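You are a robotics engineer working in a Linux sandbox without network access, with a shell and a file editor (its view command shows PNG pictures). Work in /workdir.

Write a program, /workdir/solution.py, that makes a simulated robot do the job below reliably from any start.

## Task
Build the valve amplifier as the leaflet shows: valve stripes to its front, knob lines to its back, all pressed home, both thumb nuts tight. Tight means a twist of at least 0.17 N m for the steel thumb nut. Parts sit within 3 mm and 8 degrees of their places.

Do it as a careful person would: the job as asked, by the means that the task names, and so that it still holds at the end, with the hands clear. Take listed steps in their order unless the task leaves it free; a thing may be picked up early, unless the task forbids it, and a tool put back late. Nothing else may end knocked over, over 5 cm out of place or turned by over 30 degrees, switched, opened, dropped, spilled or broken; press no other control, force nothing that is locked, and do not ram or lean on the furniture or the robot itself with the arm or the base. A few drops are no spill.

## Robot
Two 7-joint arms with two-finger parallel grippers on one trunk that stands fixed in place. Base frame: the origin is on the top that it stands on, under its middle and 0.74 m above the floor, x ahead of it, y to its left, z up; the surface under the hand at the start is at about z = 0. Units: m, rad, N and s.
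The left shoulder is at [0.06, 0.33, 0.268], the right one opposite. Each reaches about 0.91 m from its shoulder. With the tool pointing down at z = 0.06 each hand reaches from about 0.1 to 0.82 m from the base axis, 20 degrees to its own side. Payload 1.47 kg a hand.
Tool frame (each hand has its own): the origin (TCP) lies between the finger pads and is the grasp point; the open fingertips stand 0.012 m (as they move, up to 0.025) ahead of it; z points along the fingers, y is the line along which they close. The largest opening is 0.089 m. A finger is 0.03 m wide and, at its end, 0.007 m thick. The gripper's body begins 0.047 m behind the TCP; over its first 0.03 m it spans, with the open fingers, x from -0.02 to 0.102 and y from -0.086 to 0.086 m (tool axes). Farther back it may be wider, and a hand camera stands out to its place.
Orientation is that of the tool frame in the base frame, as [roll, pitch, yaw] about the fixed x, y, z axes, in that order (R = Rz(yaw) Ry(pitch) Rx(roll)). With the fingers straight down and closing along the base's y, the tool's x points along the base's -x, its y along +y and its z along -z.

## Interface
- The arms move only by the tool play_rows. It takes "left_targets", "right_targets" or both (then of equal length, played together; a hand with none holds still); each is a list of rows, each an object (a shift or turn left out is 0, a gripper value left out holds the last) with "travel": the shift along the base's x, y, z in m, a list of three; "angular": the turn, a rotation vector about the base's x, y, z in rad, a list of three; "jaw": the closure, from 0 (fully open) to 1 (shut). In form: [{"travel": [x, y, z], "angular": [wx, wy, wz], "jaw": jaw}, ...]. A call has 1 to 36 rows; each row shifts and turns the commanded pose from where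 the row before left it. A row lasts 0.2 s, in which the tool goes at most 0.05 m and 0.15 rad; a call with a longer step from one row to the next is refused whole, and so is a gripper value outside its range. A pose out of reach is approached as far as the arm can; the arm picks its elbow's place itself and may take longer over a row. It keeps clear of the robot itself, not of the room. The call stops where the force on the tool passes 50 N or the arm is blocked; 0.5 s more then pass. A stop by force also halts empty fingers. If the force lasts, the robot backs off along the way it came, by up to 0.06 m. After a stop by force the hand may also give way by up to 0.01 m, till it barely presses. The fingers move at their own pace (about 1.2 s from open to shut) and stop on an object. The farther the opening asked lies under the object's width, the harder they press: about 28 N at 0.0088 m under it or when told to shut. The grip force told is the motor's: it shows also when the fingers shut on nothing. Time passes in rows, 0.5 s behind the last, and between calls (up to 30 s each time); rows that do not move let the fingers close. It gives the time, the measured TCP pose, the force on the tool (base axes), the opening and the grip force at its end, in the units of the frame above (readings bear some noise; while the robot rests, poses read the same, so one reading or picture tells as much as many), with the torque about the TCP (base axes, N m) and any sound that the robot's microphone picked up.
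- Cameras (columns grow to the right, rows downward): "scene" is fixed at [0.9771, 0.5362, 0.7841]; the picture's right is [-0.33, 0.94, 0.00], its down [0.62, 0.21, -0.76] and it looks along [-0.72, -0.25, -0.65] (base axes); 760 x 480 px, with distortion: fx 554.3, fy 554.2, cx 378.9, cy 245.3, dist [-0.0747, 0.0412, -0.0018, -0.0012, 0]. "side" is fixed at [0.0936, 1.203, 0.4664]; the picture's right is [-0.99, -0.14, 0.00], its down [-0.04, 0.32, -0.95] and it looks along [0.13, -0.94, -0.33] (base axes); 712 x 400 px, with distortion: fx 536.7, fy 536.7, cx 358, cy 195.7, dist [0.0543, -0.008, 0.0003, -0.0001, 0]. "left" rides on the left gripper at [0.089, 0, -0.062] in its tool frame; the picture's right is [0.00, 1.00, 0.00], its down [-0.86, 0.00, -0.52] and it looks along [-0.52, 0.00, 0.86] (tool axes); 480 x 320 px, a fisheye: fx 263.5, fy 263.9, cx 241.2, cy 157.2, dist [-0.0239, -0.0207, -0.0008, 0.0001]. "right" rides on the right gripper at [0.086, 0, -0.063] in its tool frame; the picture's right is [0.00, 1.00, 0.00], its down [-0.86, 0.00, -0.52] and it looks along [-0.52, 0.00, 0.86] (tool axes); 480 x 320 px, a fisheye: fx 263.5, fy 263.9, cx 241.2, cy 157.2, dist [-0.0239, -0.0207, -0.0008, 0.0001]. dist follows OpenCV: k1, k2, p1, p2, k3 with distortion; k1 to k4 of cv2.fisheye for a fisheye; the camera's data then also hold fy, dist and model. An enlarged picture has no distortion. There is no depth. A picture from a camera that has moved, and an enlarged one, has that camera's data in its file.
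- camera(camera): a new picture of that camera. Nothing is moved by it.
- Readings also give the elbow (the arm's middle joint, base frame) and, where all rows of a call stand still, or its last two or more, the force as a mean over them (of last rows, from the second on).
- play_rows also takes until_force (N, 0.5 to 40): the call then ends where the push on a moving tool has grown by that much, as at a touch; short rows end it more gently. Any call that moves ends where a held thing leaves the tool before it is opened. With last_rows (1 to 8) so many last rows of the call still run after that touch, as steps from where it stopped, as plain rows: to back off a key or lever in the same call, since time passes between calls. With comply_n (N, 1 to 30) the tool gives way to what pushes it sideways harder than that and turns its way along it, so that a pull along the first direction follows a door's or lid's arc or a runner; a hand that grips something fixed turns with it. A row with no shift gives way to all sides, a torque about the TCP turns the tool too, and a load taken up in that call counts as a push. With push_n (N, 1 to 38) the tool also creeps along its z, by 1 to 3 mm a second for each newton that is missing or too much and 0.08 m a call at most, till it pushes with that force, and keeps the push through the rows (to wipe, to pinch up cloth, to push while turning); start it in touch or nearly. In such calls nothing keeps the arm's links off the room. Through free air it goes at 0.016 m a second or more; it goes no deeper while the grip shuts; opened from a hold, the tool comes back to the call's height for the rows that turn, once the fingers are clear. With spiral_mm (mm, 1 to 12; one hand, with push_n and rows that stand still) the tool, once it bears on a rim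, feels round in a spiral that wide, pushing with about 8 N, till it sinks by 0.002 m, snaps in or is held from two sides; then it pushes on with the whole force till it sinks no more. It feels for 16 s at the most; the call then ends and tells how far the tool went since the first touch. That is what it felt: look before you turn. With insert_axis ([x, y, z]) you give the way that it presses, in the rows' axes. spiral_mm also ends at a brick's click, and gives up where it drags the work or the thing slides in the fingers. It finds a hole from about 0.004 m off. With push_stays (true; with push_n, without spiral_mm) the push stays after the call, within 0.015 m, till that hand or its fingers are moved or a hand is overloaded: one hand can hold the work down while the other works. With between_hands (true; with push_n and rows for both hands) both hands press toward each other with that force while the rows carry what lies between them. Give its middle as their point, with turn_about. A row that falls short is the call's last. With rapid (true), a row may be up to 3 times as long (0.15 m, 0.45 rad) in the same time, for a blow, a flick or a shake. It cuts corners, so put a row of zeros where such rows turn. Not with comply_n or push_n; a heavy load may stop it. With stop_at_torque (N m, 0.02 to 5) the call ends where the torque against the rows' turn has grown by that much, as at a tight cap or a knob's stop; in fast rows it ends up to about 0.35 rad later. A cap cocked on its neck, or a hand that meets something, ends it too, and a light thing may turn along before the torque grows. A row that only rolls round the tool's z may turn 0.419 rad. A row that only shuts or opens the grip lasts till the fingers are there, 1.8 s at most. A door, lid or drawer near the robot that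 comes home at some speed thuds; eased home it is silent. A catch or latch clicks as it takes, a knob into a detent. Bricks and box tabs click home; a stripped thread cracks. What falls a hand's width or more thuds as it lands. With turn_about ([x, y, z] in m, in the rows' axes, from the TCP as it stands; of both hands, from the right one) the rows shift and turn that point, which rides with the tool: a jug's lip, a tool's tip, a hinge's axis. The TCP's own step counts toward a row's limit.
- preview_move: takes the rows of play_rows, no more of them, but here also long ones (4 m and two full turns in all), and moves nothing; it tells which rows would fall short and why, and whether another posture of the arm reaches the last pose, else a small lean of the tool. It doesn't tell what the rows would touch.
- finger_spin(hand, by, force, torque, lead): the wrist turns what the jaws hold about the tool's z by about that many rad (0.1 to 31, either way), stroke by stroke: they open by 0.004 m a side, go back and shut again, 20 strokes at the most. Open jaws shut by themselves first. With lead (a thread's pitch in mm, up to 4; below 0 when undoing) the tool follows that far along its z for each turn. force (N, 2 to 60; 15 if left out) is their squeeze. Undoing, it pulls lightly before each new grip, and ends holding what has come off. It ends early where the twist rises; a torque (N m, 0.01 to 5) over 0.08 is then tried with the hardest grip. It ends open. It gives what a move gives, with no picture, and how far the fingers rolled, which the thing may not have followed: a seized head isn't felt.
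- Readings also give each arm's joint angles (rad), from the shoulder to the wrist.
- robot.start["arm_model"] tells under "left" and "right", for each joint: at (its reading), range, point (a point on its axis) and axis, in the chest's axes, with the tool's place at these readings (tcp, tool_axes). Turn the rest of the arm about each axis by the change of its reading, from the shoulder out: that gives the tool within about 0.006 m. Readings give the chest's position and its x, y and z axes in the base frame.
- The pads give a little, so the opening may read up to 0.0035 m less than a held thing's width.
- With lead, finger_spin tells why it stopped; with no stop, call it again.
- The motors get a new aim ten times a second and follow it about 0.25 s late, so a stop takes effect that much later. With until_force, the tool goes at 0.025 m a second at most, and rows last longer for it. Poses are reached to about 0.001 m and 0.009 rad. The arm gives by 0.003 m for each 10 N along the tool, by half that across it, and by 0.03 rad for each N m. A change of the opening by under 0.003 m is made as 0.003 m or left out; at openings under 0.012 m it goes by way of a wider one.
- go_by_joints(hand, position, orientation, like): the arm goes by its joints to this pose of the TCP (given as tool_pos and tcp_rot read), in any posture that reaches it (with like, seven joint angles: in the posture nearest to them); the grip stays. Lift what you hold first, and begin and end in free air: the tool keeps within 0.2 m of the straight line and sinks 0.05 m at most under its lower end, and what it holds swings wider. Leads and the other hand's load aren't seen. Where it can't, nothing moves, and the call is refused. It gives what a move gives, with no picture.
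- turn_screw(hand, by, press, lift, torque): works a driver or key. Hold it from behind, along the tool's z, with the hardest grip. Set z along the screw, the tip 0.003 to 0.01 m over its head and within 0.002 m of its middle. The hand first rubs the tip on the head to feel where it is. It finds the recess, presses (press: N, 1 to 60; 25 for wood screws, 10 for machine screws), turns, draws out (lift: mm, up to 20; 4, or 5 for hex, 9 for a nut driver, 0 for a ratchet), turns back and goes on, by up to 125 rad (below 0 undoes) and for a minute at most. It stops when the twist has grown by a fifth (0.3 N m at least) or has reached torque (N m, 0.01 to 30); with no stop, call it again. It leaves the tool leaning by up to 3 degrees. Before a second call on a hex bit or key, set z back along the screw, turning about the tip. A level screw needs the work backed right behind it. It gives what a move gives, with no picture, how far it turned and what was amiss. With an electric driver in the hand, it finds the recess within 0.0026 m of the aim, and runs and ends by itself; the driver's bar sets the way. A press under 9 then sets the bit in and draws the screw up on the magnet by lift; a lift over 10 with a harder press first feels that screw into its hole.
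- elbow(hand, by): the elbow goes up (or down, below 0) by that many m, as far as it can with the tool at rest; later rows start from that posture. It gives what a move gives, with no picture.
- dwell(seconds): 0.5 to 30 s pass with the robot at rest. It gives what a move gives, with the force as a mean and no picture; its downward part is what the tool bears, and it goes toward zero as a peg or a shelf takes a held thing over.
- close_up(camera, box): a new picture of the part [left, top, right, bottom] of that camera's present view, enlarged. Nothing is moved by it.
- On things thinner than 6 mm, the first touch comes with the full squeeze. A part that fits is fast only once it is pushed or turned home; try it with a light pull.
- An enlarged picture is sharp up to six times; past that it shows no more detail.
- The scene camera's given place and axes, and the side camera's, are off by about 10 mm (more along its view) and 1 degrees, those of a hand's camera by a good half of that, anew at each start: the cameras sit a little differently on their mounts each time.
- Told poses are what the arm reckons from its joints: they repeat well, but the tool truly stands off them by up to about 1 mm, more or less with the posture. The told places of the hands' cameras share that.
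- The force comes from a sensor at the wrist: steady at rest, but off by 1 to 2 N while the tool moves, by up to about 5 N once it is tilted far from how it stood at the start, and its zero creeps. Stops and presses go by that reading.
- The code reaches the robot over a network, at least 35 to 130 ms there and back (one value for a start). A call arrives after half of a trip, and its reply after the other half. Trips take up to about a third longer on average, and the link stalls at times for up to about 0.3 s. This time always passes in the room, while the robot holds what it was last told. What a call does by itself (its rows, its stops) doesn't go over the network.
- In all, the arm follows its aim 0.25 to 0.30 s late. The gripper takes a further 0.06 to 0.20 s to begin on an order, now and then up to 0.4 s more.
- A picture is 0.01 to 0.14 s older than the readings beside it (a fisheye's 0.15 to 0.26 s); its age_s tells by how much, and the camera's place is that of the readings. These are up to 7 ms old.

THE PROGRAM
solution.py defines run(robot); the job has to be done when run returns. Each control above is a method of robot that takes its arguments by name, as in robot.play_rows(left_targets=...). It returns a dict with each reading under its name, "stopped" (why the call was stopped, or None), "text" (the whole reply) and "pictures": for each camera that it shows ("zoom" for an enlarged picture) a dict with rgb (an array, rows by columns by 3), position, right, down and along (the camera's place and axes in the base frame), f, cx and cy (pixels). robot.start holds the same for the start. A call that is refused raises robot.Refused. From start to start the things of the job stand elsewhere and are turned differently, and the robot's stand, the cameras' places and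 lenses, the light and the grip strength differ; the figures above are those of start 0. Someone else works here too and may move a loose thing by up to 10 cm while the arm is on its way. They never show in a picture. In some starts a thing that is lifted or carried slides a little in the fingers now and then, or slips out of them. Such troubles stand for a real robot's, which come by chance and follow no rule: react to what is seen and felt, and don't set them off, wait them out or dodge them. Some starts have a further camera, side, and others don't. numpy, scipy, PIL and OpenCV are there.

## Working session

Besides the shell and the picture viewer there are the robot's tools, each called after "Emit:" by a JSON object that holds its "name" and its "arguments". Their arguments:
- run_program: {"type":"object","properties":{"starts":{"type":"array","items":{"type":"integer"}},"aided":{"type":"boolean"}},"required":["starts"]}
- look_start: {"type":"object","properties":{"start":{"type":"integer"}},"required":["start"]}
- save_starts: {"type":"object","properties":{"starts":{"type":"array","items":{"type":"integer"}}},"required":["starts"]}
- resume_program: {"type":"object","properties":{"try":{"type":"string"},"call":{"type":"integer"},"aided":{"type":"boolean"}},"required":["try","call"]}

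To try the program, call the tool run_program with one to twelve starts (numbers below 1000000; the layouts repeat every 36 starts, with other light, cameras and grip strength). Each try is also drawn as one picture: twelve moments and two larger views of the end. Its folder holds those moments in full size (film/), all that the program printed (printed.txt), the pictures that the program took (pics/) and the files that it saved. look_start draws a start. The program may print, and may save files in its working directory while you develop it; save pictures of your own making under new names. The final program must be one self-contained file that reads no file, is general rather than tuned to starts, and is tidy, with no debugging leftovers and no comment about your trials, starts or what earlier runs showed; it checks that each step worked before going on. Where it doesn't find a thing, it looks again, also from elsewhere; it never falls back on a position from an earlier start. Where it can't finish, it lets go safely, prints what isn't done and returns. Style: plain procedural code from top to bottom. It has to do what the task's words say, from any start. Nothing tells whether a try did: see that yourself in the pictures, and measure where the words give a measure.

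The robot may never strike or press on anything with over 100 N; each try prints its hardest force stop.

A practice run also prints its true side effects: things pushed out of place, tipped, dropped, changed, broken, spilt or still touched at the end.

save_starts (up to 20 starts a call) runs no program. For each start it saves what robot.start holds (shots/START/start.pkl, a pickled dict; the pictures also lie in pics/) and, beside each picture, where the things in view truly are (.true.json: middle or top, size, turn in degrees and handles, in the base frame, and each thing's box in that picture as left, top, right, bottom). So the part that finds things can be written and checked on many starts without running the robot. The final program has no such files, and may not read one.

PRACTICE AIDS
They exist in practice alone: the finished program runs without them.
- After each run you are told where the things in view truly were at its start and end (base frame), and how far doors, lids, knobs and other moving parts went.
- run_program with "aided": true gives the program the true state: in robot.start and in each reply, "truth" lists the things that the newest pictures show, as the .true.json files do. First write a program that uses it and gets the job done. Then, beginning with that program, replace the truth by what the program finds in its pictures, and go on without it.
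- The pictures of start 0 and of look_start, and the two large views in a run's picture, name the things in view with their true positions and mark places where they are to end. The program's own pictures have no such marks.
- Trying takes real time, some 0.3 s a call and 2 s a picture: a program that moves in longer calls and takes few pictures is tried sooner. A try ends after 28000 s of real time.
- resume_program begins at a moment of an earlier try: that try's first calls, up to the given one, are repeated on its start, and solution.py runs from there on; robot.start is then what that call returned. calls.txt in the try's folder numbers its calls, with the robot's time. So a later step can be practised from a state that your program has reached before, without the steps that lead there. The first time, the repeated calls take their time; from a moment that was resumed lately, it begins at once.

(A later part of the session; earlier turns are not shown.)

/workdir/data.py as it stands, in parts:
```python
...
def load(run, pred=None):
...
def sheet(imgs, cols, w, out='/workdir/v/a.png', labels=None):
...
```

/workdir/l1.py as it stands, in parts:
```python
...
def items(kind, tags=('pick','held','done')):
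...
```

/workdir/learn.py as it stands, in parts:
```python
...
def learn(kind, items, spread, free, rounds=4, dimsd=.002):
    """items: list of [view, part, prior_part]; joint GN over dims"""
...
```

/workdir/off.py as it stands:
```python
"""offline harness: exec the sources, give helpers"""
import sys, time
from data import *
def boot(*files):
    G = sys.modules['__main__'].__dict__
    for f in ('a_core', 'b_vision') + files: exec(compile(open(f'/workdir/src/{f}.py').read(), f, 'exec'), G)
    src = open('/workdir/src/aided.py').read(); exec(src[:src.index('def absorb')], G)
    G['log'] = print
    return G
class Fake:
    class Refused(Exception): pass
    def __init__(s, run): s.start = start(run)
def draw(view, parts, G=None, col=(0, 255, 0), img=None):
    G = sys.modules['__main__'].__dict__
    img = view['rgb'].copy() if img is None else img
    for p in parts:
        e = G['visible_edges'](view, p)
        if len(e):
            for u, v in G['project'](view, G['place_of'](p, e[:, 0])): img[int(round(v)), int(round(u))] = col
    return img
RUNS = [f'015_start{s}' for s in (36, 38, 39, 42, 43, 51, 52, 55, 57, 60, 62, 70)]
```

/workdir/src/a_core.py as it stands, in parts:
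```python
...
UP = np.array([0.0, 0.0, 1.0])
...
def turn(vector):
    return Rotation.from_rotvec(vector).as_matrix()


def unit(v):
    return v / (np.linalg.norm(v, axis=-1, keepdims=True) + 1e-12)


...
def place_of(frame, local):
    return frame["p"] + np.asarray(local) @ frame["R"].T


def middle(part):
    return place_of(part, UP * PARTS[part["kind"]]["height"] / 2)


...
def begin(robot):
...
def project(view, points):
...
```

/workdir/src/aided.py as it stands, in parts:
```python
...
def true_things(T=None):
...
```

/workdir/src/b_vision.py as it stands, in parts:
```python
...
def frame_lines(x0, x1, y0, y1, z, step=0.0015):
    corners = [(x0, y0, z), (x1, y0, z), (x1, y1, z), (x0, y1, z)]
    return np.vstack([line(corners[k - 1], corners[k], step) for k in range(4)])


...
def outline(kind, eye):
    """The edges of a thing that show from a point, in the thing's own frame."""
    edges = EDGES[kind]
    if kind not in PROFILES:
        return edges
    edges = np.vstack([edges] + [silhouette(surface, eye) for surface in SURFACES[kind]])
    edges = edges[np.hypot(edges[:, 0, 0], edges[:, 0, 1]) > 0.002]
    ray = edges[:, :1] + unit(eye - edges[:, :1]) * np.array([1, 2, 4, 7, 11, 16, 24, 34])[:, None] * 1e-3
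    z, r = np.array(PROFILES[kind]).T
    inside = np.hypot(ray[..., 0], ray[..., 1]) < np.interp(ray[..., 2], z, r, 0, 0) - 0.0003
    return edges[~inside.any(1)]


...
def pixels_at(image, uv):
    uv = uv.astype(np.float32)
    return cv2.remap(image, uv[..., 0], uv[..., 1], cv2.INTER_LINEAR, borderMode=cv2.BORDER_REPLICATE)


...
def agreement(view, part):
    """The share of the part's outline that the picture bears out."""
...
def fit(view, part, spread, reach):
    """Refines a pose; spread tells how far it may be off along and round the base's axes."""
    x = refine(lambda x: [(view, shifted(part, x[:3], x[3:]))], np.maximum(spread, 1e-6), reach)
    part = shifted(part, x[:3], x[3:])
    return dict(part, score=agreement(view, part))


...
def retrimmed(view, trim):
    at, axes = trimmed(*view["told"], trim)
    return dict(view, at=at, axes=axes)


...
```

View /workdir/v/a.png

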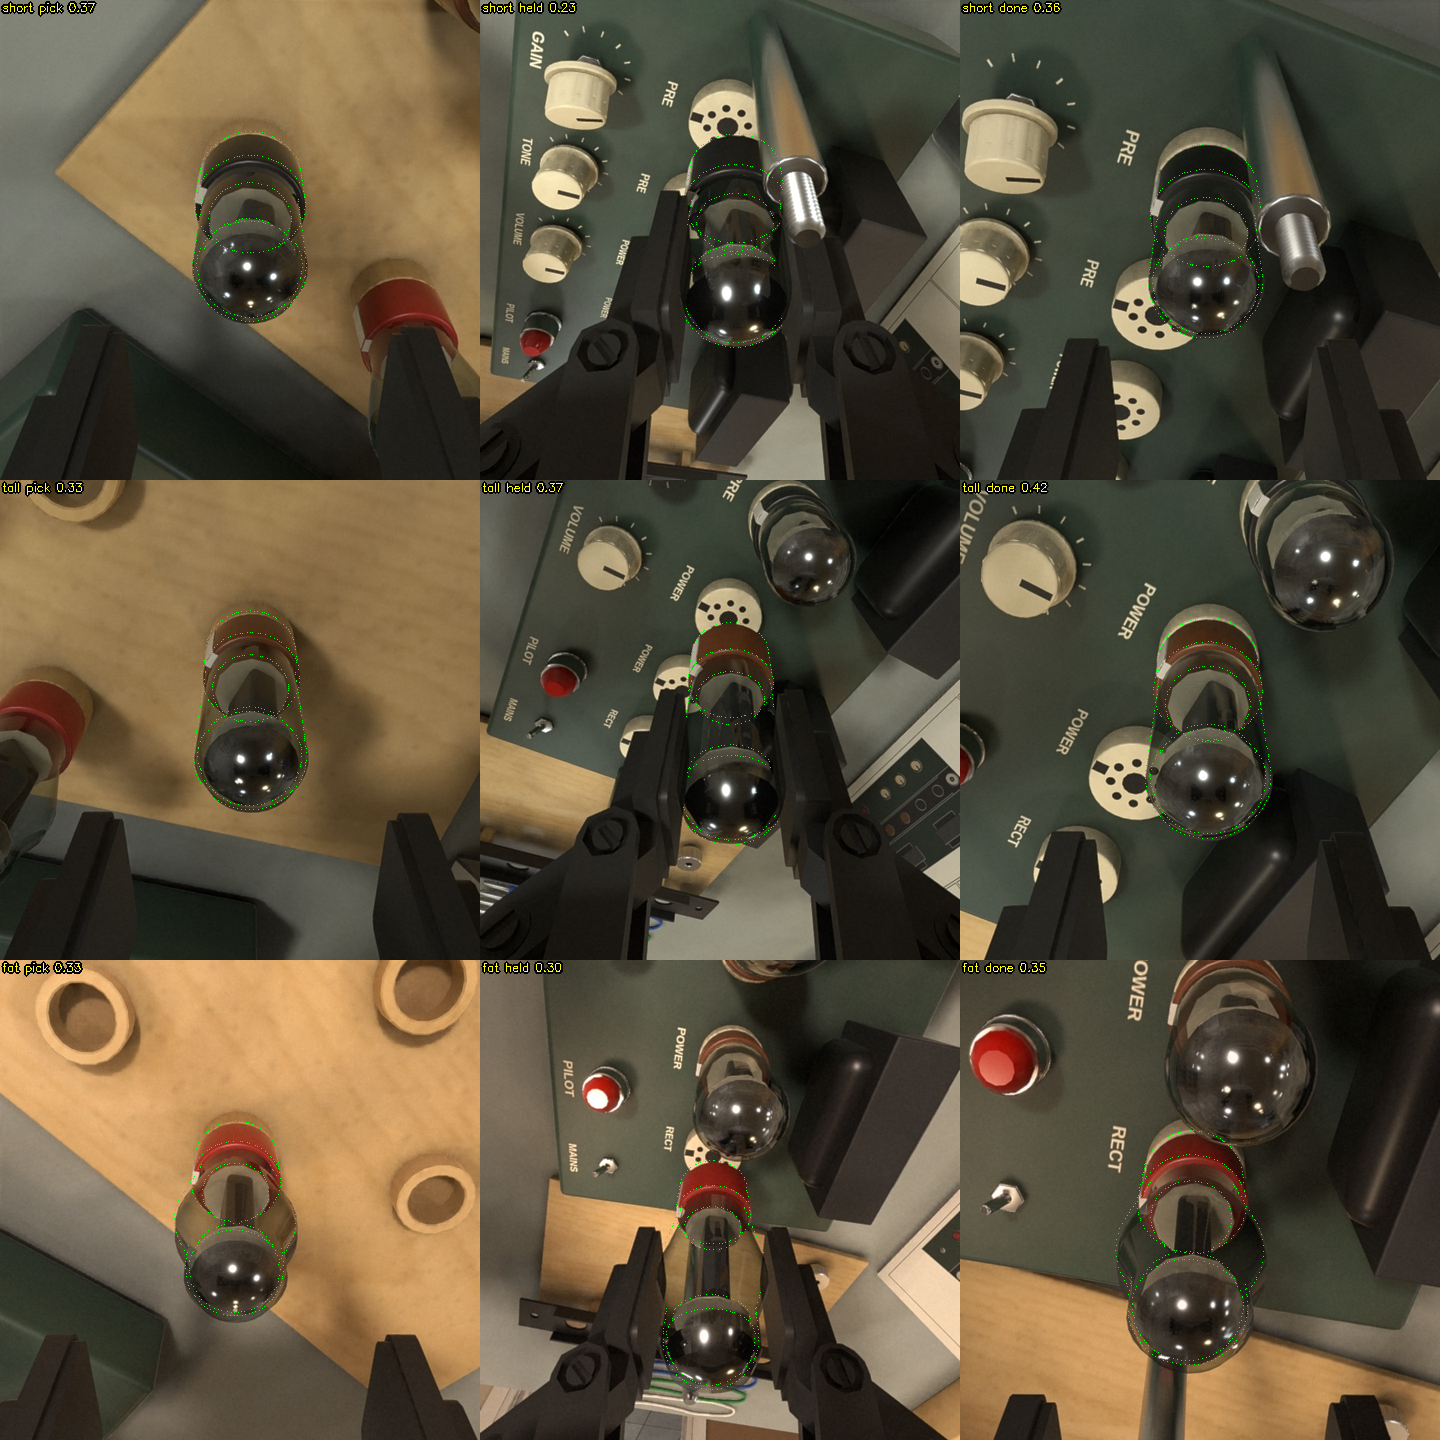

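```bash
cd /workdir; cat > l2.py <<'EOF'
exec(open('l1.py').read().split('if __name__')[0])
import sys
FREE=dict(short='br b0 b1 gr gz gh dr dz dh m0 m1 mr', tall='br b0 b1 gr gz gh dr dz dh m0 m1 mr', fat='br b0 b1 gr gz gh dr dz dh m0 m1 mr fz fr nz g0')
ims=[];L=[]
for kind in FREE:
    I=items(kind,('pick','held','done','near')); print(kind,len(I))
    I=I[::max(1,len(I)//70)]
    J=[]
    for it in I:
        it[1]=fit(it[0],it[1],[.001,.001,.0006,.005,.005,0],.0008)
        J.append(it)
    learn(kind,J,[.0008,.0008,.0007,.006,.006,1e-6],FREE[kind].split(),rounds=9)
    for tag in ('pick','held','done','near'):
        K=[i for i in J if i[0]['tag'][0]==tag]
        E=np.array([(middle(i[1])-middle(i[2]))*1000 for i in K]); print(tag,len(K),E.mean(0).round(2),E.std(0).round(2),np.round(np.quantile([agreement(*i[:2]) for i in K],[0,.1,.5]),2))
        if tag=='done': continue
        v,t,_=K[3]; im=draw(v,[t]); c=project(v,middle(t)).astype(int).clip(150,330); ims.append(im[c[1]-150:c[1]+150,c[0]-150:c[0]+150]);L.append(f"{kind} {tag} {agreement(v,t):.2f}")
    print({k:round(v,5) for k,v in DIM[kind].items()})
sheet(ims,3,450,labels=L)
EOF
time python3 l2.py
```

```text
short 94
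short 94 score 0.506 br=15.89(0.01) b0=12.43(0.16) b1=31.36(0.14) gr=14.07(0.02) gz=61.77(0.16) gh=11.72(0.17) dr=13.93(0.02) dz=62.85(0.13) dh=10.17(0.09) m0=39.74(0.14) m1=56.71(0.13) mr=11.32(0.02)
pick 22 [ 0.21 -0.1   0.14] [0.46 0.54 0.21] [0.46 0.5  0.54]
held 21 [ 0.17 -0.09  0.18] [0.53 0.56 0.34] [0.35 0.37 0.41]
done 21 [ 0.17 -0.24 -0.33] [0.4  0.53 0.32] [0.45 0.47 0.5 ]
near 30 [ 0.39 -0.25  0.01] [0.99 0.81 0.39] [0.05 0.48 0.57]
{'br': np.float64(0.01589), 'b0': np.float64(0.01243), 'b1': np.float64(0.03136), 'gr': np.float64(0.01407), 'gz': np.float64(0.06177), 'gh': np.float64(0.01172), 'dr': np.float64(0.01393), 'dz': np.float64(0.06285), 'dh': np.float64(0.01017), 'm0': np.float64(0.03974), 'm1': np.float64(0.05671), 'mr': np.float64(0.01132)}
tall 76
tall 76 score 0.511 br=15.90(0.02) b0=13.31(0.20) b1=31.88(0.17) gr=14.58(0.02) gz=78.12(0.17) gh=11.73(0.18) dr=14.42(0.02) dz=79.34(0.14) dh=10.07(0.10) m0=40.40(0.16) m1=73.19(0.14) mr=11.33(0.02)
pick 18 [0.14 0.01 0.27] [0.48 0.44 0.22] [0.54 0.56 0.58]
held 18 [-0.07  0.16  0.16] [0.42 0.71 0.28] [0.35 0.37 0.43]
done 18 [ 0.11 -0.   -0.17] [0.42 0.56 0.42] [0.48 0.51 0.56]
near 22 [ 0.1  -0.31 -0.19] [0.67 0.71 0.42] [0.27 0.44 0.5 ]
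{'br': np.float64(0.0159), 'b0': np.float64(0.01331), 'b1': np.float64(0.03188), 'gr': np.float64(0.01458), 'gz': np.float64(0.07812), 'gh': np.float64(0.01173), 'dr': np.float64(0.01442), 'dz': np.float64(0.07934), 'dh': np.float64(0.01007), 'm0': np.float64(0.0404), 'm1': np.float64(0.07319), 'mr': np.float64(0.01133)}
fat 43
fat 43 score 0.477 br=15.92(0.02) b0=12.82(0.27) b1=31.30(0.22) gr=13.94(0.03) gz=85.84(0.23) gh=10.70(0.26) dr=12.24(0.02) dz=87.34(0.18) dh=9.39(0.15) m0=39.95(0.21) m1=78.93(0.18) mr=11.36(0.02) fz=64.69(0.22) fr=18.97(0.02) nz=79.51(0.32) g0=13.37(0.06)
pick 10 [ 0.2  -0.03  0.44] [0.44 0.53 0.32] [0.38 0.51 0.56]
held 10 [ 0.18 -0.36 -0.24] [0.46 0.82 0.64] [0.35 0.38 0.4 ]
done 10 [ 0.28 -0.23 -0.23] [0.62 0.73 0.43] [0.44 0.46 0.52]
near 13 [ 0.35 -0.37  0.06] [0.83 0.83 0.33] [0.38 0.42 0.46]
{'br': np.float64(0.01592), 'b0': np.float64(0.01282), 'b1': np.float64(0.0313), 'gr': np.float64(0.01394), 'gz': np.float64(0.08584), 'gh': np.float64(0.0107), 'dr': np.float64(0.01224), 'dz': np.float64(0.08734), 'dh': np.float64(0.00939), 'm0': np.float64(0.03995), 'm1': np.float64(0.07893), 'mr': np.float64(0.01136), 'fz': np.float64(0.06469), 'fr': np.float64(0.01897), 'nz': np.float64(0.07951), 'g0': np.float64(0.01337)}
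real	1m4.514s
user	1m4.289s
sys	0m0.416s
```

View /workdir/v/a.png

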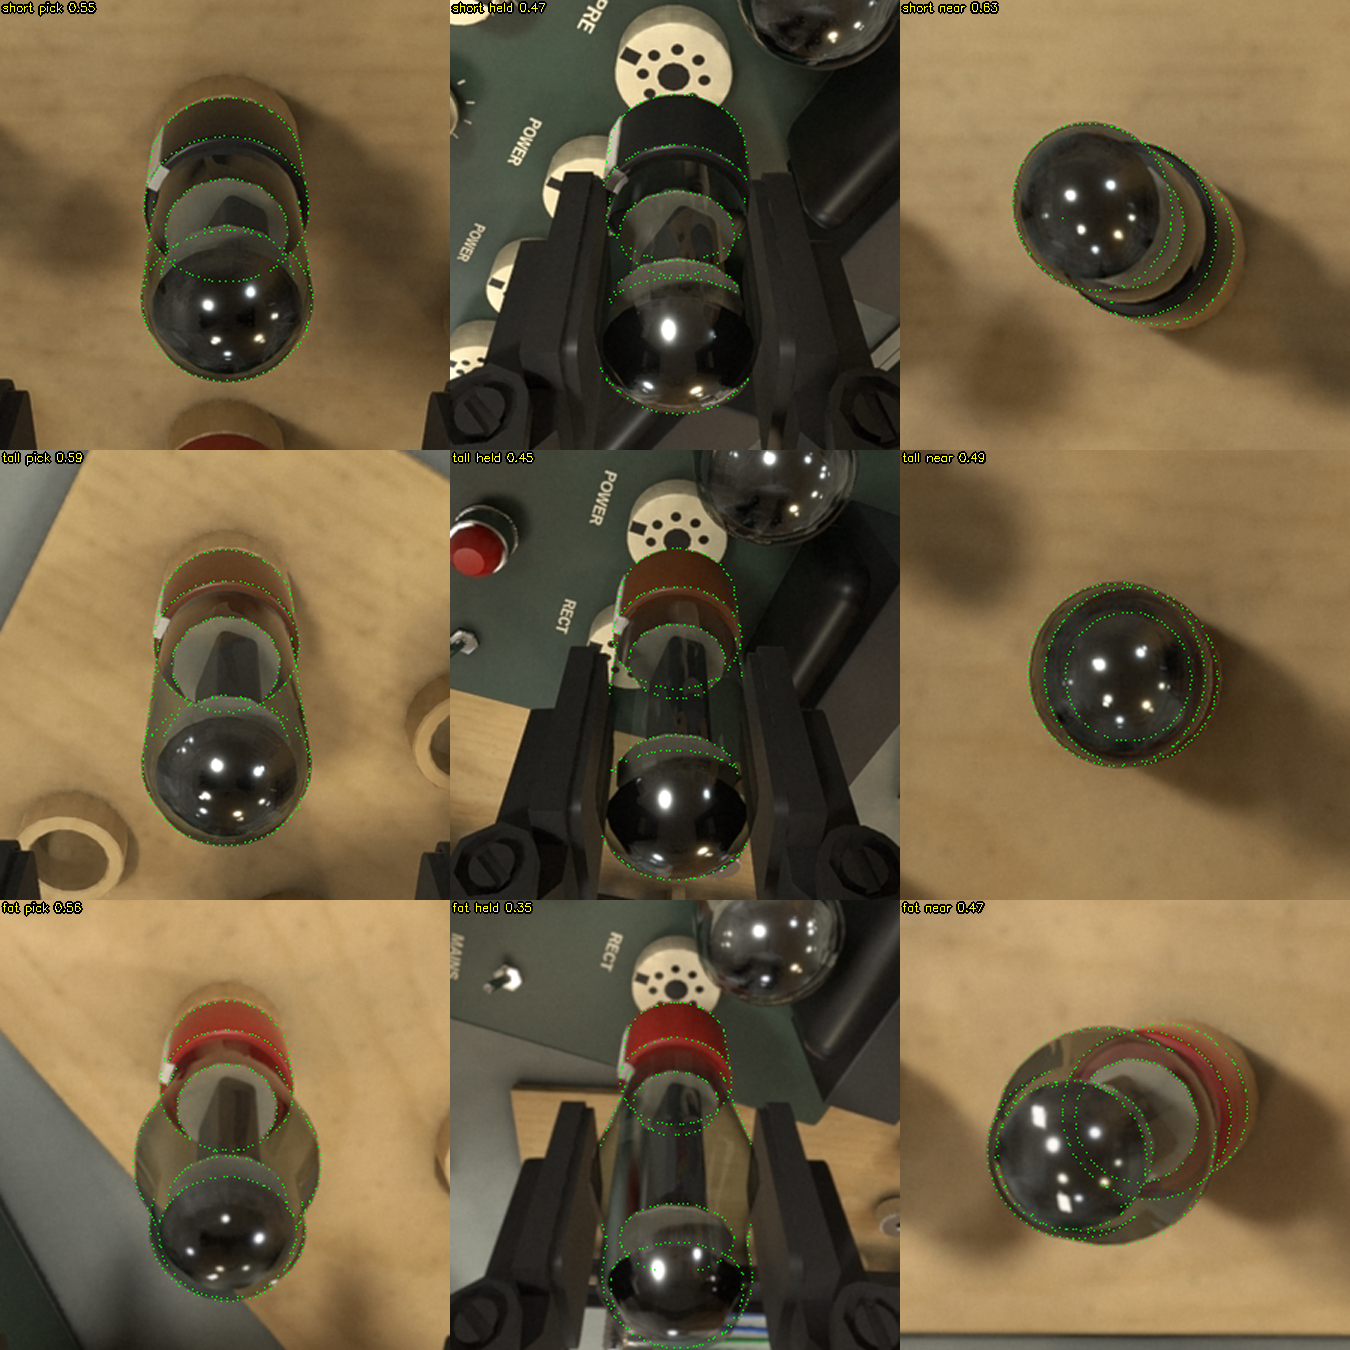

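```bash
cd /workdir; python3 - <<'EOF'
import re
s=open('src/models.py').read()
s=re.sub(r"short=dict\(.*?\),","short=dict(br=.0159, b0=.012, b1=.031, gr=.0141, gz=.0618, gh=.012, dr=.0125, dz=.0645, dh=.0085, m0=.0396, m1=.0567, mr=.0113),",s,1)
s=re.sub(r"tall=dict\(.*?\),","tall=dict(br=.0159, b0=.012, b1=.031, gr=.0146, gz=.078, gh=.012, dr=.013, dz=.0805, dh=.0085, m0=.0396, m1=.0727, mr=.0113),",s,1)
s=re.sub(r"fat=dict\(.*?\),","fat=dict(br=.0159, b0=.012, b1=.031, gr=.014, gz=.0855, gh=.0105, dr=.0123, dz=.087, dh=.0088, m0=.0396, m1=.0787, mr=.0113, fz=.0645, fr=.019, nz=.0793, g0=.0134),",s,1)
open('src/models.py','w').write(s)
s=open('src/b_vision.py').read()
s=s.replace("np.array([1, 2, 4, 7, 11, 16, 24, 34])","np.array([1, 2, 4, 7, 11, 16, 22, 29, 36, 43, 50])")
open('src/b_vision.py','w').write(s)
s=open('l2.py').read()
s=re.sub(r"FREE=.*","FREE=dict(short='b1 gr gz gh dr dz dh m0 m1', tall='b1 gr gz gh dr dz dh m0 m1', guard='L W t fl fh hr er e pitch')",s,1)
s=s.replace("rounds=9","rounds=6").replace("fit(it[0],it[1],[.001,.001,.0006,.005,.005,0],.0008)","fit(it[0],it[1],[.001,.001,.0006,.005,.005,.01*(kind=='guard')],.0008)").replace(".006,.006,1e-6]",".006,.006,.01*(kind=='guard')]")
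s=s.replace("ims.append(im[c[1]-150:c[1]+150,c[0]-150:c[0]+150])","ims.append(im if kind=='guard' else im[c[1]-150:c[1]+150,c[0]-150:c[0]+150])").replace("round(v,5)","float(round(v,5))")
open('l2.py','w').write(s)
EOF
time python3 l2.py
```

```text
short 94
short 94 score 0.517 b1=31.01(0.06) gr=14.12(0.01) gz=60.94(0.11) gh=12.67(0.16) dr=12.51(0.01) dz=65.63(0.07) dh=7.39(0.09) m0=39.38(0.06) m1=56.53(0.07)
pick 22 [ 0.22 -0.12  0.38] [0.47 0.54 0.17] [0.49 0.54 0.58]
held 21 [ 0.27 -0.25  0.09] [0.53 0.56 0.34] [0.34 0.37 0.42]
done 21 [ 0.23 -0.35 -0.22] [0.41 0.54 0.39] [0.45 0.47 0.51]
near 30 [ 0.18 -0.24  0.11] [0.88 0.83 0.31] [0.06 0.5  0.58]
{'br': 0.0159, 'b0': 0.012, 'b1': 0.03101, 'gr': 0.01412, 'gz': 0.06094, 'gh': 0.01267, 'dr': 0.01251, 'dz': 0.06563, 'dh': 0.00739, 'm0': 0.03938, 'm1': 0.05653, 'mr': 0.0113}
tall 76
tall 76 score 0.507 b1=30.96(0.07) gr=14.73(0.01) gz=77.19(0.13) gh=12.36(0.17) dr=12.74(0.01) dz=82.10(0.09) dh=6.96(0.11) m0=39.49(0.08) m1=72.53(0.09)
pick 18 [ 0.26 -0.2   0.38] [0.46 0.48 0.22] [0.52 0.54 0.57]
held 18 [ 0.1  -0.09  0.31] [0.4  0.59 0.28] [0.37 0.38 0.42]
done 18 [ 0.25 -0.19 -0.12] [0.42 0.51 0.45] [0.46 0.48 0.54]
near 22 [ 0.1  -0.26  0.22] [0.59 0.73 0.65] [0.37 0.45 0.51]
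{'br': 0.0159, 'b0': 0.012, 'b1': 0.03096, 'gr': 0.01473, 'gz': 0.07719, 'gh': 0.01236, 'dr': 0.01274, 'dz': 0.0821, 'dh': 0.00696, 'm0': 0.03949, 'm1': 0.07253, 'mr': 0.0113}
guard 45
guard 45 score 0.624 L=159.97(0.14) W=22.00(0.04) t=2.40(0.15) fl=125.00(1.15) fh=11.34(0.22) hr=10.93(0.02) er=3.82(0.14) e=144.59(0.21) pitch=52.12(0.04)
pick 11 [ 0.07 -0.31  0.15] [0.56 0.53 0.23] [0.65 0.67 0.71]
held 11 [-0.03 -0.16 -0.01] [0.37 0.78 0.48] [0.38 0.47 0.51]
done 10 [0.18 0.03 0.18] [0.48 0.67 0.15] [0.53 0.57 0.63]
near 13 [ 0.05  0.   -0.26] [0.61 0.97 0.65] [0.58 0.64 0.67]
{'L': 0.15997, 'W': 0.022, 't': 0.0024, 'fl': 0.125, 'fh': 0.01134, 'fw': 0.0195, 'hr': 0.01093, 'er': 0.00382, 'e': 0.14459, 'pitch': 0.05212}<stdin>:3: DeprecationWarning: 'count' is passed as positional argument
<stdin>:4: DeprecationWarning: 'count' is passed as positional argument
<stdin>:5: DeprecationWarning: 'count' is passed as positional argument
<stdin>:11: DeprecationWarning: 'count' is passed as positional argument

real	0m36.537s
user	0m36.277s
sys	0m0.436s
```

View /workdir/v/a.png

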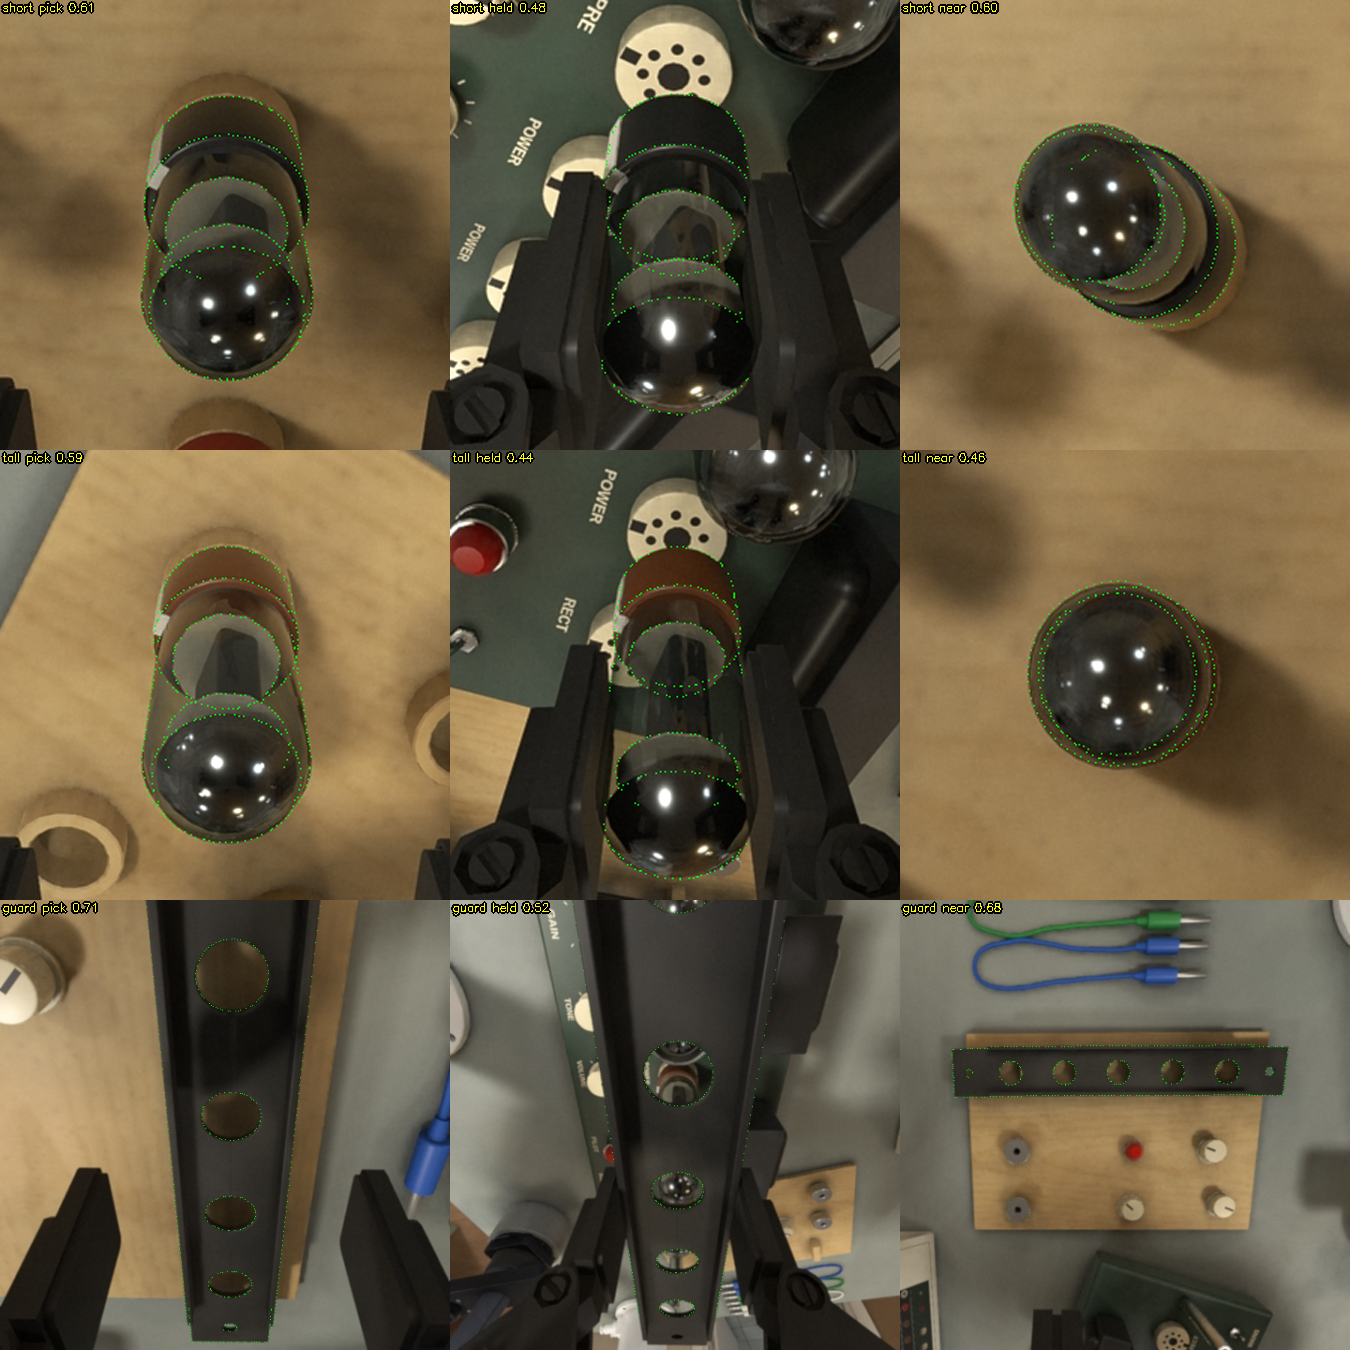

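```bash
cd /workdir; python3 - <<'EOF'
import re
s=open('src/models.py').read()
s=re.sub(r"short=dict\(.*?\),","short=dict(br=.0159, b0=.012, b1=.031, gr=.0141, gz=.061, gh=.0127, dr=.0125, dz=.0657, dh=.0074, m0=.0395, m1=.0565, mr=.0113),",s,count=1)
s=re.sub(r"tall=dict\(.*?\),","tall=dict(br=.0159, b0=.012, b1=.031, gr=.0147, gz=.0772, gh=.0125, dr=.0127, dz=.082, dh=.0072, m0=.0395, m1=.0725, mr=.0113),",s,count=1)
s=re.sub(r"guard=dict\(.*?\)\)","guard=dict(L=.16, W=.022, t=.0024, fl=.13, fh=.0115, fw=.0195, hr=.0109, er=.004, e=.145, pitch=.052))",s,count=1)
open('src/models.py','w').write(s)
EOF
cat > l4.py <<'EOF'
from off import *
boot('models')
T = pickle.load(open('trims.pkl','rb'))
ims=[];L=[]
for run in RUNS[:2]:
    begin(Fake(run))
    V=[retrimmed(v,T[run,'left']) for v in load(run, lambda d: d['tag']=='survey' and d['dist'] is not None and d['hand']=='left')][1:5]
    for v in V:
        im=v['rgb'].copy()
        for t in v['truth']:
            if t['name']=='amplifier leaflet':
                print(t)
                R=turn(UP*np.radians(t['yaw'])); c=np.array(t['centre']); s=np.array(t['size'])/2
                for e in (frame_lines(-s[0],s[0],-s[1],s[1],-s[2],.005),frame_lines(-s[0],s[0],-s[1],s[1],s[2],.01)):
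                    for u,w in project(v,c+e[:,0]@R.T).astype(int):
                        if 0<=u<480 and 0<=w<320: im[w,u]=(0,255,0)
        ims.append(im)
sheet(ims,2,640)
EOF
python3 l4.py | uniq
```

```text
{'name': 'amplifier leaflet', 'centre': [0.603, 0.205, 0.133], 'size': [0.42, 0.193, 0.265], 'yaw': -94.0, 'tilt': 0, 'foot_top_z': [0.0, 0.265]}
{'name': 'amplifier leaflet', 'centre': [0.589, 0.21, 0.133], 'size': [0.42, 0.193, 0.265], 'yaw': -88.0, 'tilt': 0, 'foot_top_z': [0.0, 0.265]}
```

View /workdir/v/a.png

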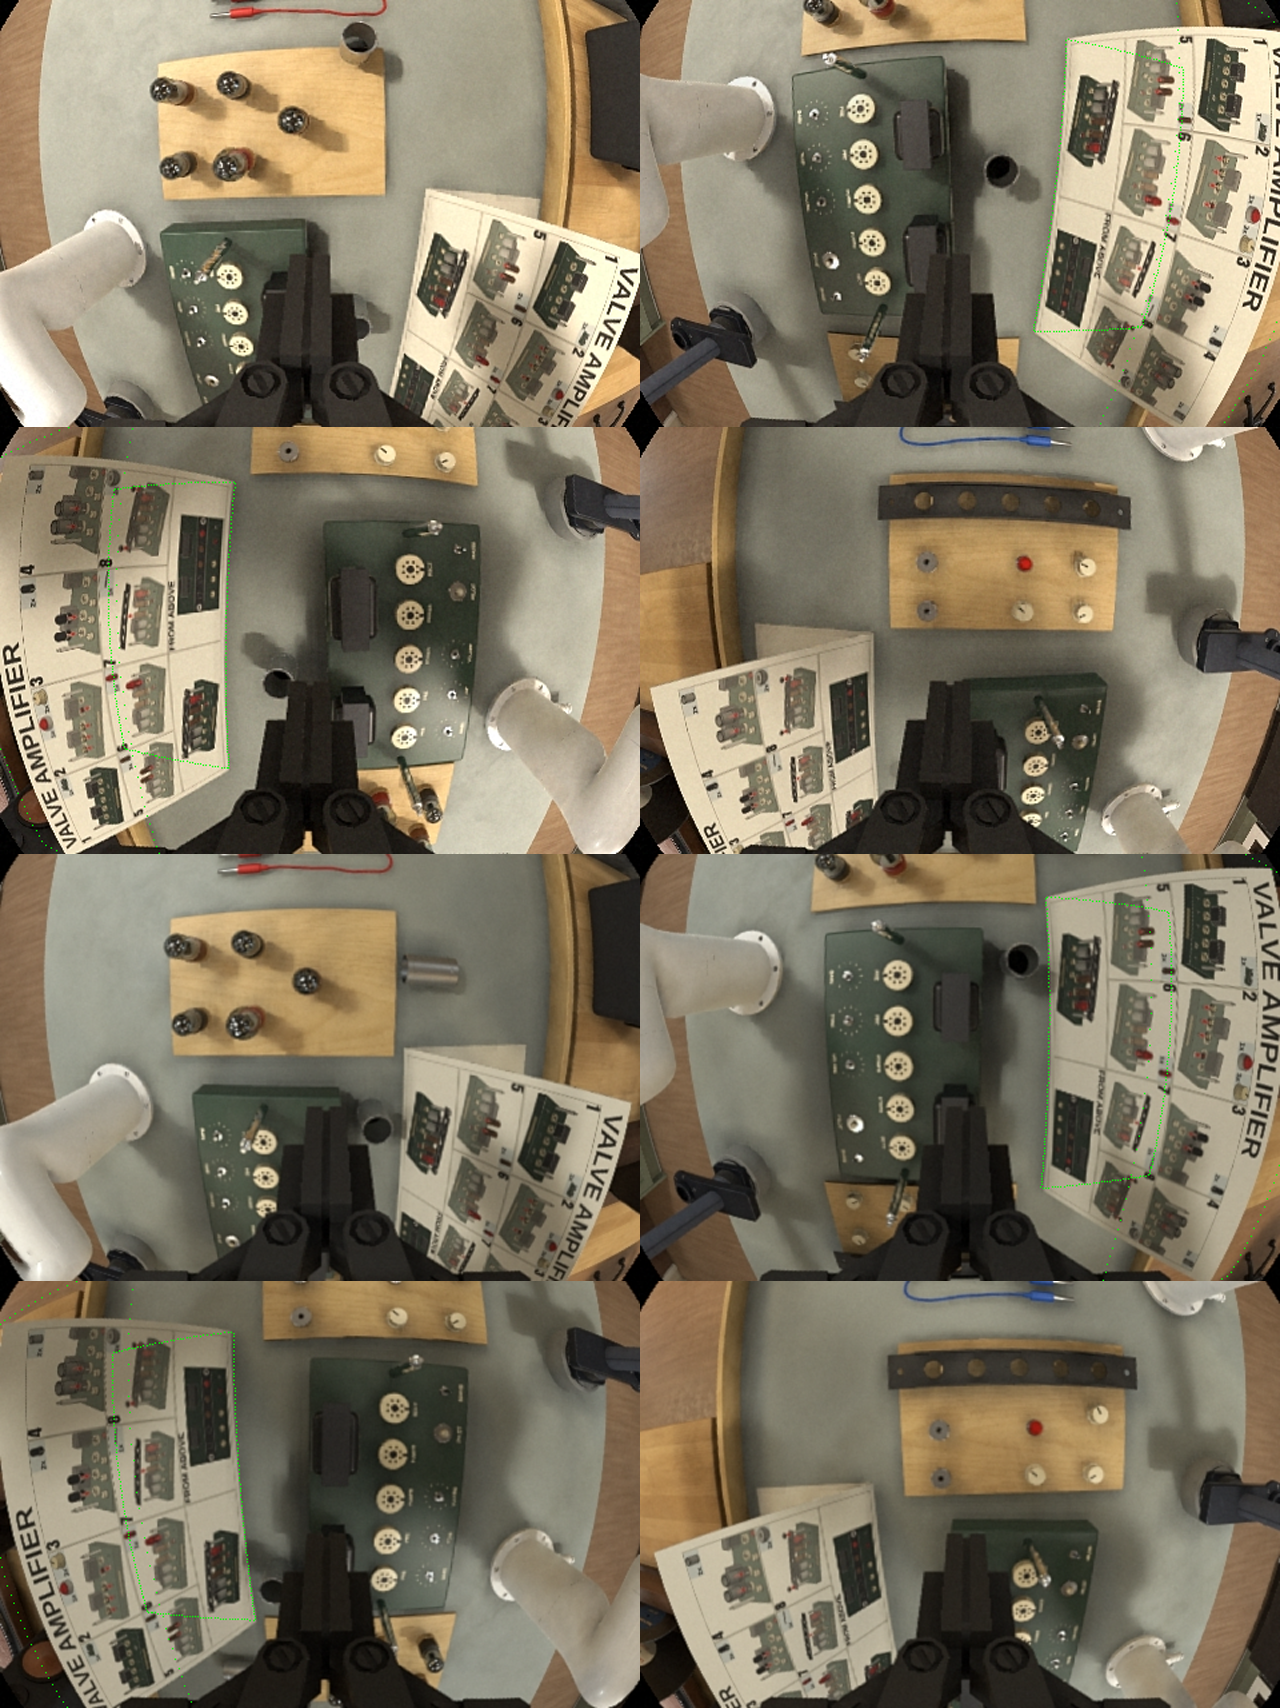

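```bash
cd /workdir; cat > l4.py <<'EOF'
from off import *
boot('models')
T = pickle.load(open('trims.pkl','rb'))
ims=[];L=[]
for run in RUNS[:2]:
    begin(Fake(run))
    V=[retrimmed(v,T[run,'left']) for v in load(run, lambda d: d['tag']=='survey' and d['dist'] is not None and d['hand']=='left')][2:4]
    for v in V:
        t=[t for t in true_things(v['truth']) if t['kind']=='leaflet'][0]
        a,s=np.meshgrid(np.arange(-.24,.24,.001),np.arange(.35,-.03,-.001))
        d=unit(np.array([0,.19,.265]))
        P=place_of(t,a[...,None]*np.array([1,0,0])+s[...,None]*d)
        im=pixels_at(v['rgb'],project(v,P))
        for k in range(0,480,20): im[-6 if k%100!=40 else -14:,k]=(0,255,0)
        for k in range(10,380,20): im[k,:6 if k%100!=50 else 14]=(0,255,0)
        ims.append(im)
sheet(ims,2,720)
EOF
python3 l4.py | uniq
```

```text
(no output)
```

View /workdir/v/a.png

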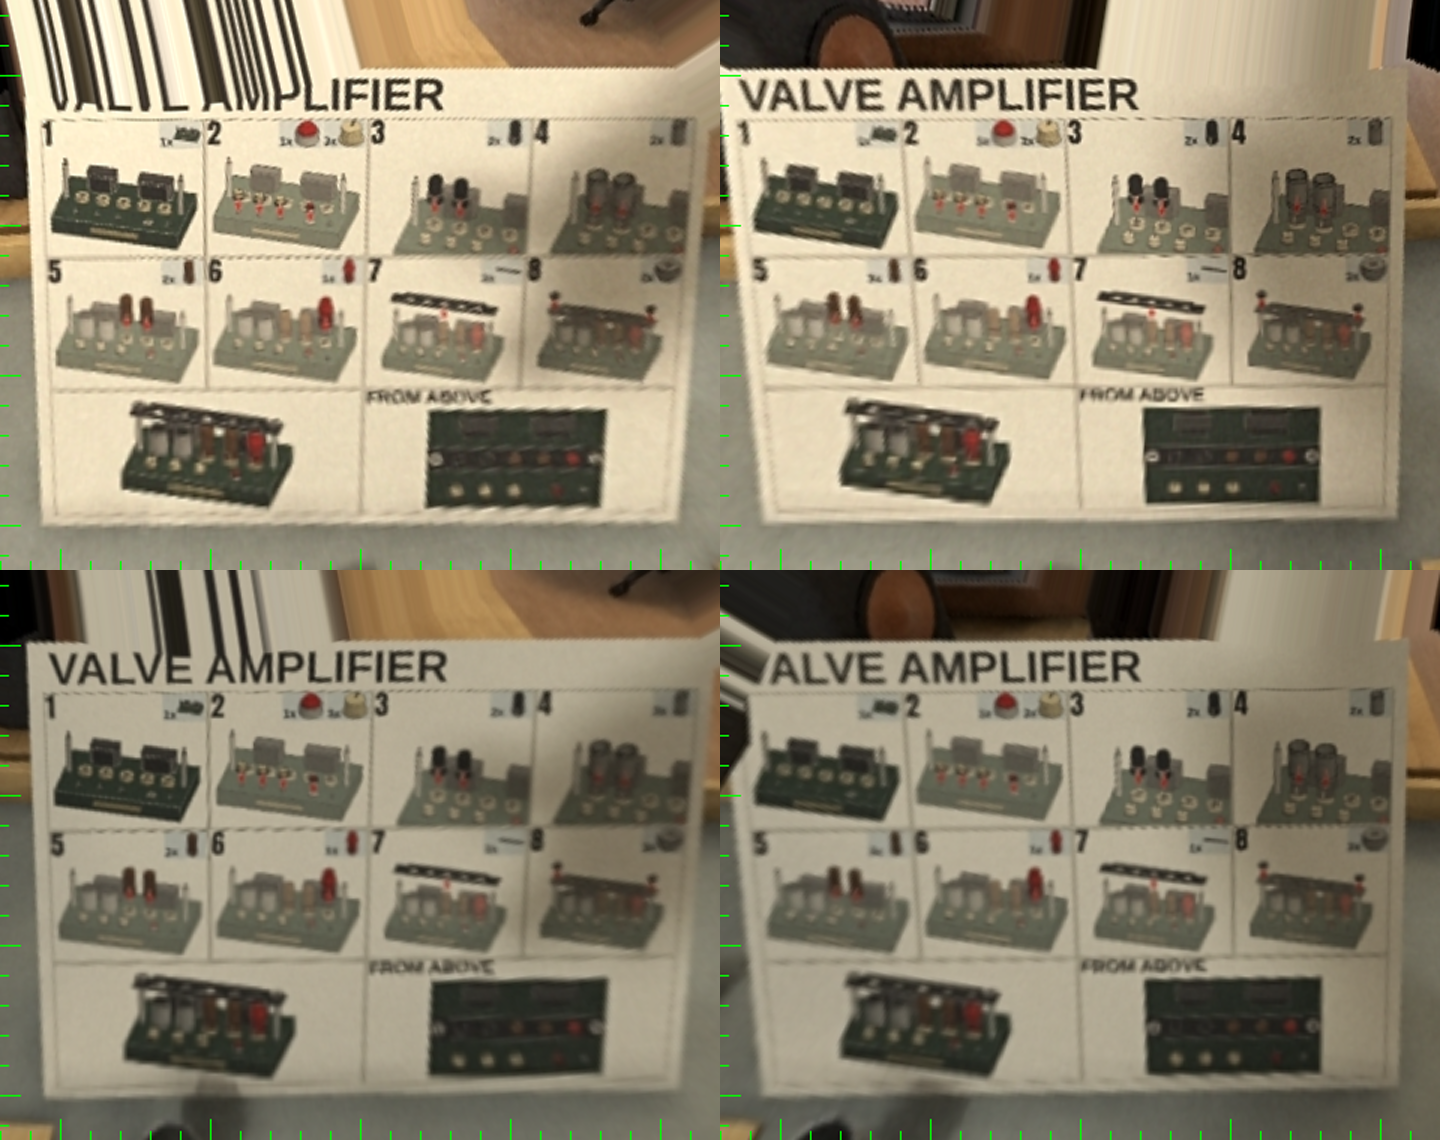

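```bash
cd /workdir; for k in knob short tall fat; do echo $k INHAND yaw: $(grep -h "INHAND.*$k" runs/015*/log.txt | sed 's/.*yaw //' | awk '{printf "%d ", $1}'); echo $k tilt: $(grep -h "INHAND.*$k" runs/015*/log.txt | sed 's/.*tilt //' | awk '{printf "%d ", $1}'); echo $k SEATED yaw: $(grep -h "SEATED.*$k" runs/015*/log.txt | awk '{printf "%d ", $NF}'); done; grep -h "SLID" runs/015*/log.txt | cut -c1-150; grep -l "left the tool" runs/015*/log.txt; grep -h -B6 -A8 "left the tool" runs/015*/log.txt | cut -c1-220 | head -30; cat runs/015_start36/printed.txt | tail -5; ls runs/015_start36
```

```text
knob INHAND yaw: 0 0 0 0 1 1 0 0 0 -4 0 0 0 -6 0 0 3 7 0 0 0 0 0 0 0 3 0 0 0 0 0
knob tilt: 0 0 0 0 0 0 0 0 0 0 0 0 0 0 0 0 0 0 0 0 0 0 0 0 0 0 0 0 0 0 0
knob SEATED yaw: 0 0 0 12 1 1 0 0 -1 -5 -1 -13 1 -7 -1 0 4 7 1 1 -1 1 0 0 0 4 0 3 -1 0 1
short INHAND yaw: 0 0 0 0 0 0 0 0 0 0 0 -1 0 0 0 0 0 0 0 0 0
short tilt: 0 0 0 0 0 0 0 0 0 0 0 0 0 0 0 0 0 0 0 0 0
short SEATED yaw: -1 0 0 0 0 0 0 0 0 0 0 -1 0 0 -5 0 0 0 0 0 1
tall INHAND yaw: 0 0 0 0 0 0 -3 0 0 0 0 0 0 0 0 -4 0 0
tall tilt: 0 0 0 0 0 0 0 0 1 0 0 0 0 1 0 0 0 0
tall SEATED yaw: 0 0 0 0 -5 0 -4 0 -1 0 0 0 0 0 0 -4 0 0
fat INHAND yaw: 0 0 0 0 0 0 0 0 0 0
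fat tilt: 0 0 1 0 0 0 0 0 0 0
fat SEATED yaw: 0 0 8 10 0 0 0 0 1 0
[429s c247] INHAND valve guard [0.5411, 0.0624, 8.7999] tilt 0 yaw -0.1217 SLID
[388s c243] INHAND valve guard [3.648, -0.1381, 4.2999] tilt 0 yaw -0.1094 SLID
runs/015_start42/log.txt
[397s c249] SEATED valve guard [1.0, 0.0, 0.0] 0 -180.0
[397s c249] choose nut 2.2979 left 0.5236 1.2741 0.0151 0.0044 0.0 0.0
[400s c250]  . do/travel l [0.4193, -0.0303, 0.0837] F [-0.1, -0.4, 0.2] w 0.0449 q3,7 0.799 1.625
[404s c252]  . do/feel_along l [0.4194, -0.0306, 0.0375] F [-0.2, -0.2, 0.2] w 0.0449 q3,7 0.71 1.684
[405s c253]  . do/set_fingers l [0.4195, -0.0305, 0.0377] F [-0.1, -0.2, 0.3] w 0.0248 q3,7 0.71 1.684
[406s c254]  . do/rise l [0.4198, -0.0303, 0.0623] F [-0.2, 0.2, -0.3] w 0.0248 q3,7 0.749 1.648
[408s c255]  . do/travel l [0.4128, -0.0003, 0.2186] F [-0.2, -0.2, 0.3] w 0.0 q3,7 0.925 1.401 heard: thud stopped in row 7 (left hand): the held thing left the tool; the commanded pose is now the measured one
[408s c255] SETBACK left thumb nut the left hand could not go on: stopped in row 7 (left hand): the held thing left the tool; the commanded pose is now the measured one
[408s c256] TRUTH 0.0 [('nut', [0.42, -0.052, 0.021], 49), ('nut', [0.42, -0.09, 0.018], 0)]
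[410s c257]  . set_fingers l [0.413, -0.0, 0.2185] F [-0.2, -0.1, 0.3] w 0.0201 q3,7 0.923 1.401
[411s c258]  . rise l [0.412, 0.0001, 0.2994] F [-0.1, -0.2, 0.0] w 0.0201 q3,7 0.909 1.353
[414s c259]  . scan/swing l [0.35, 0.062, 0.3628] F [-0.4, -0.2, 0.2] w 0.0201 q3,7 0.009 -1.042
[416s c260]  . scan l [0.3494, 0.0612, 0.3641] F [-0.2, -0.3, 0.1] w 0.0 q3,7 0.014 -1.028
[416s c264] AFTER [('nut', [0.42, -0.052, 0.021], 50), ('nut', [0.42, -0.09, 0.018], 0)]
[416s c266] choose nut 4.1035 left 1.2217 1.2741 0.0064 0.0044 0.0 0.0
[423s c267]  . do/travel l [0.4205, -0.0893, 0.0832] F [-0.3, -0.1, 0.4] w 0.0449 q3,7 0.394 2.244
calls.txt
film
film.png
log.txt
pics
pics.pkl
printed.txt
solution.py
start.pkl
```

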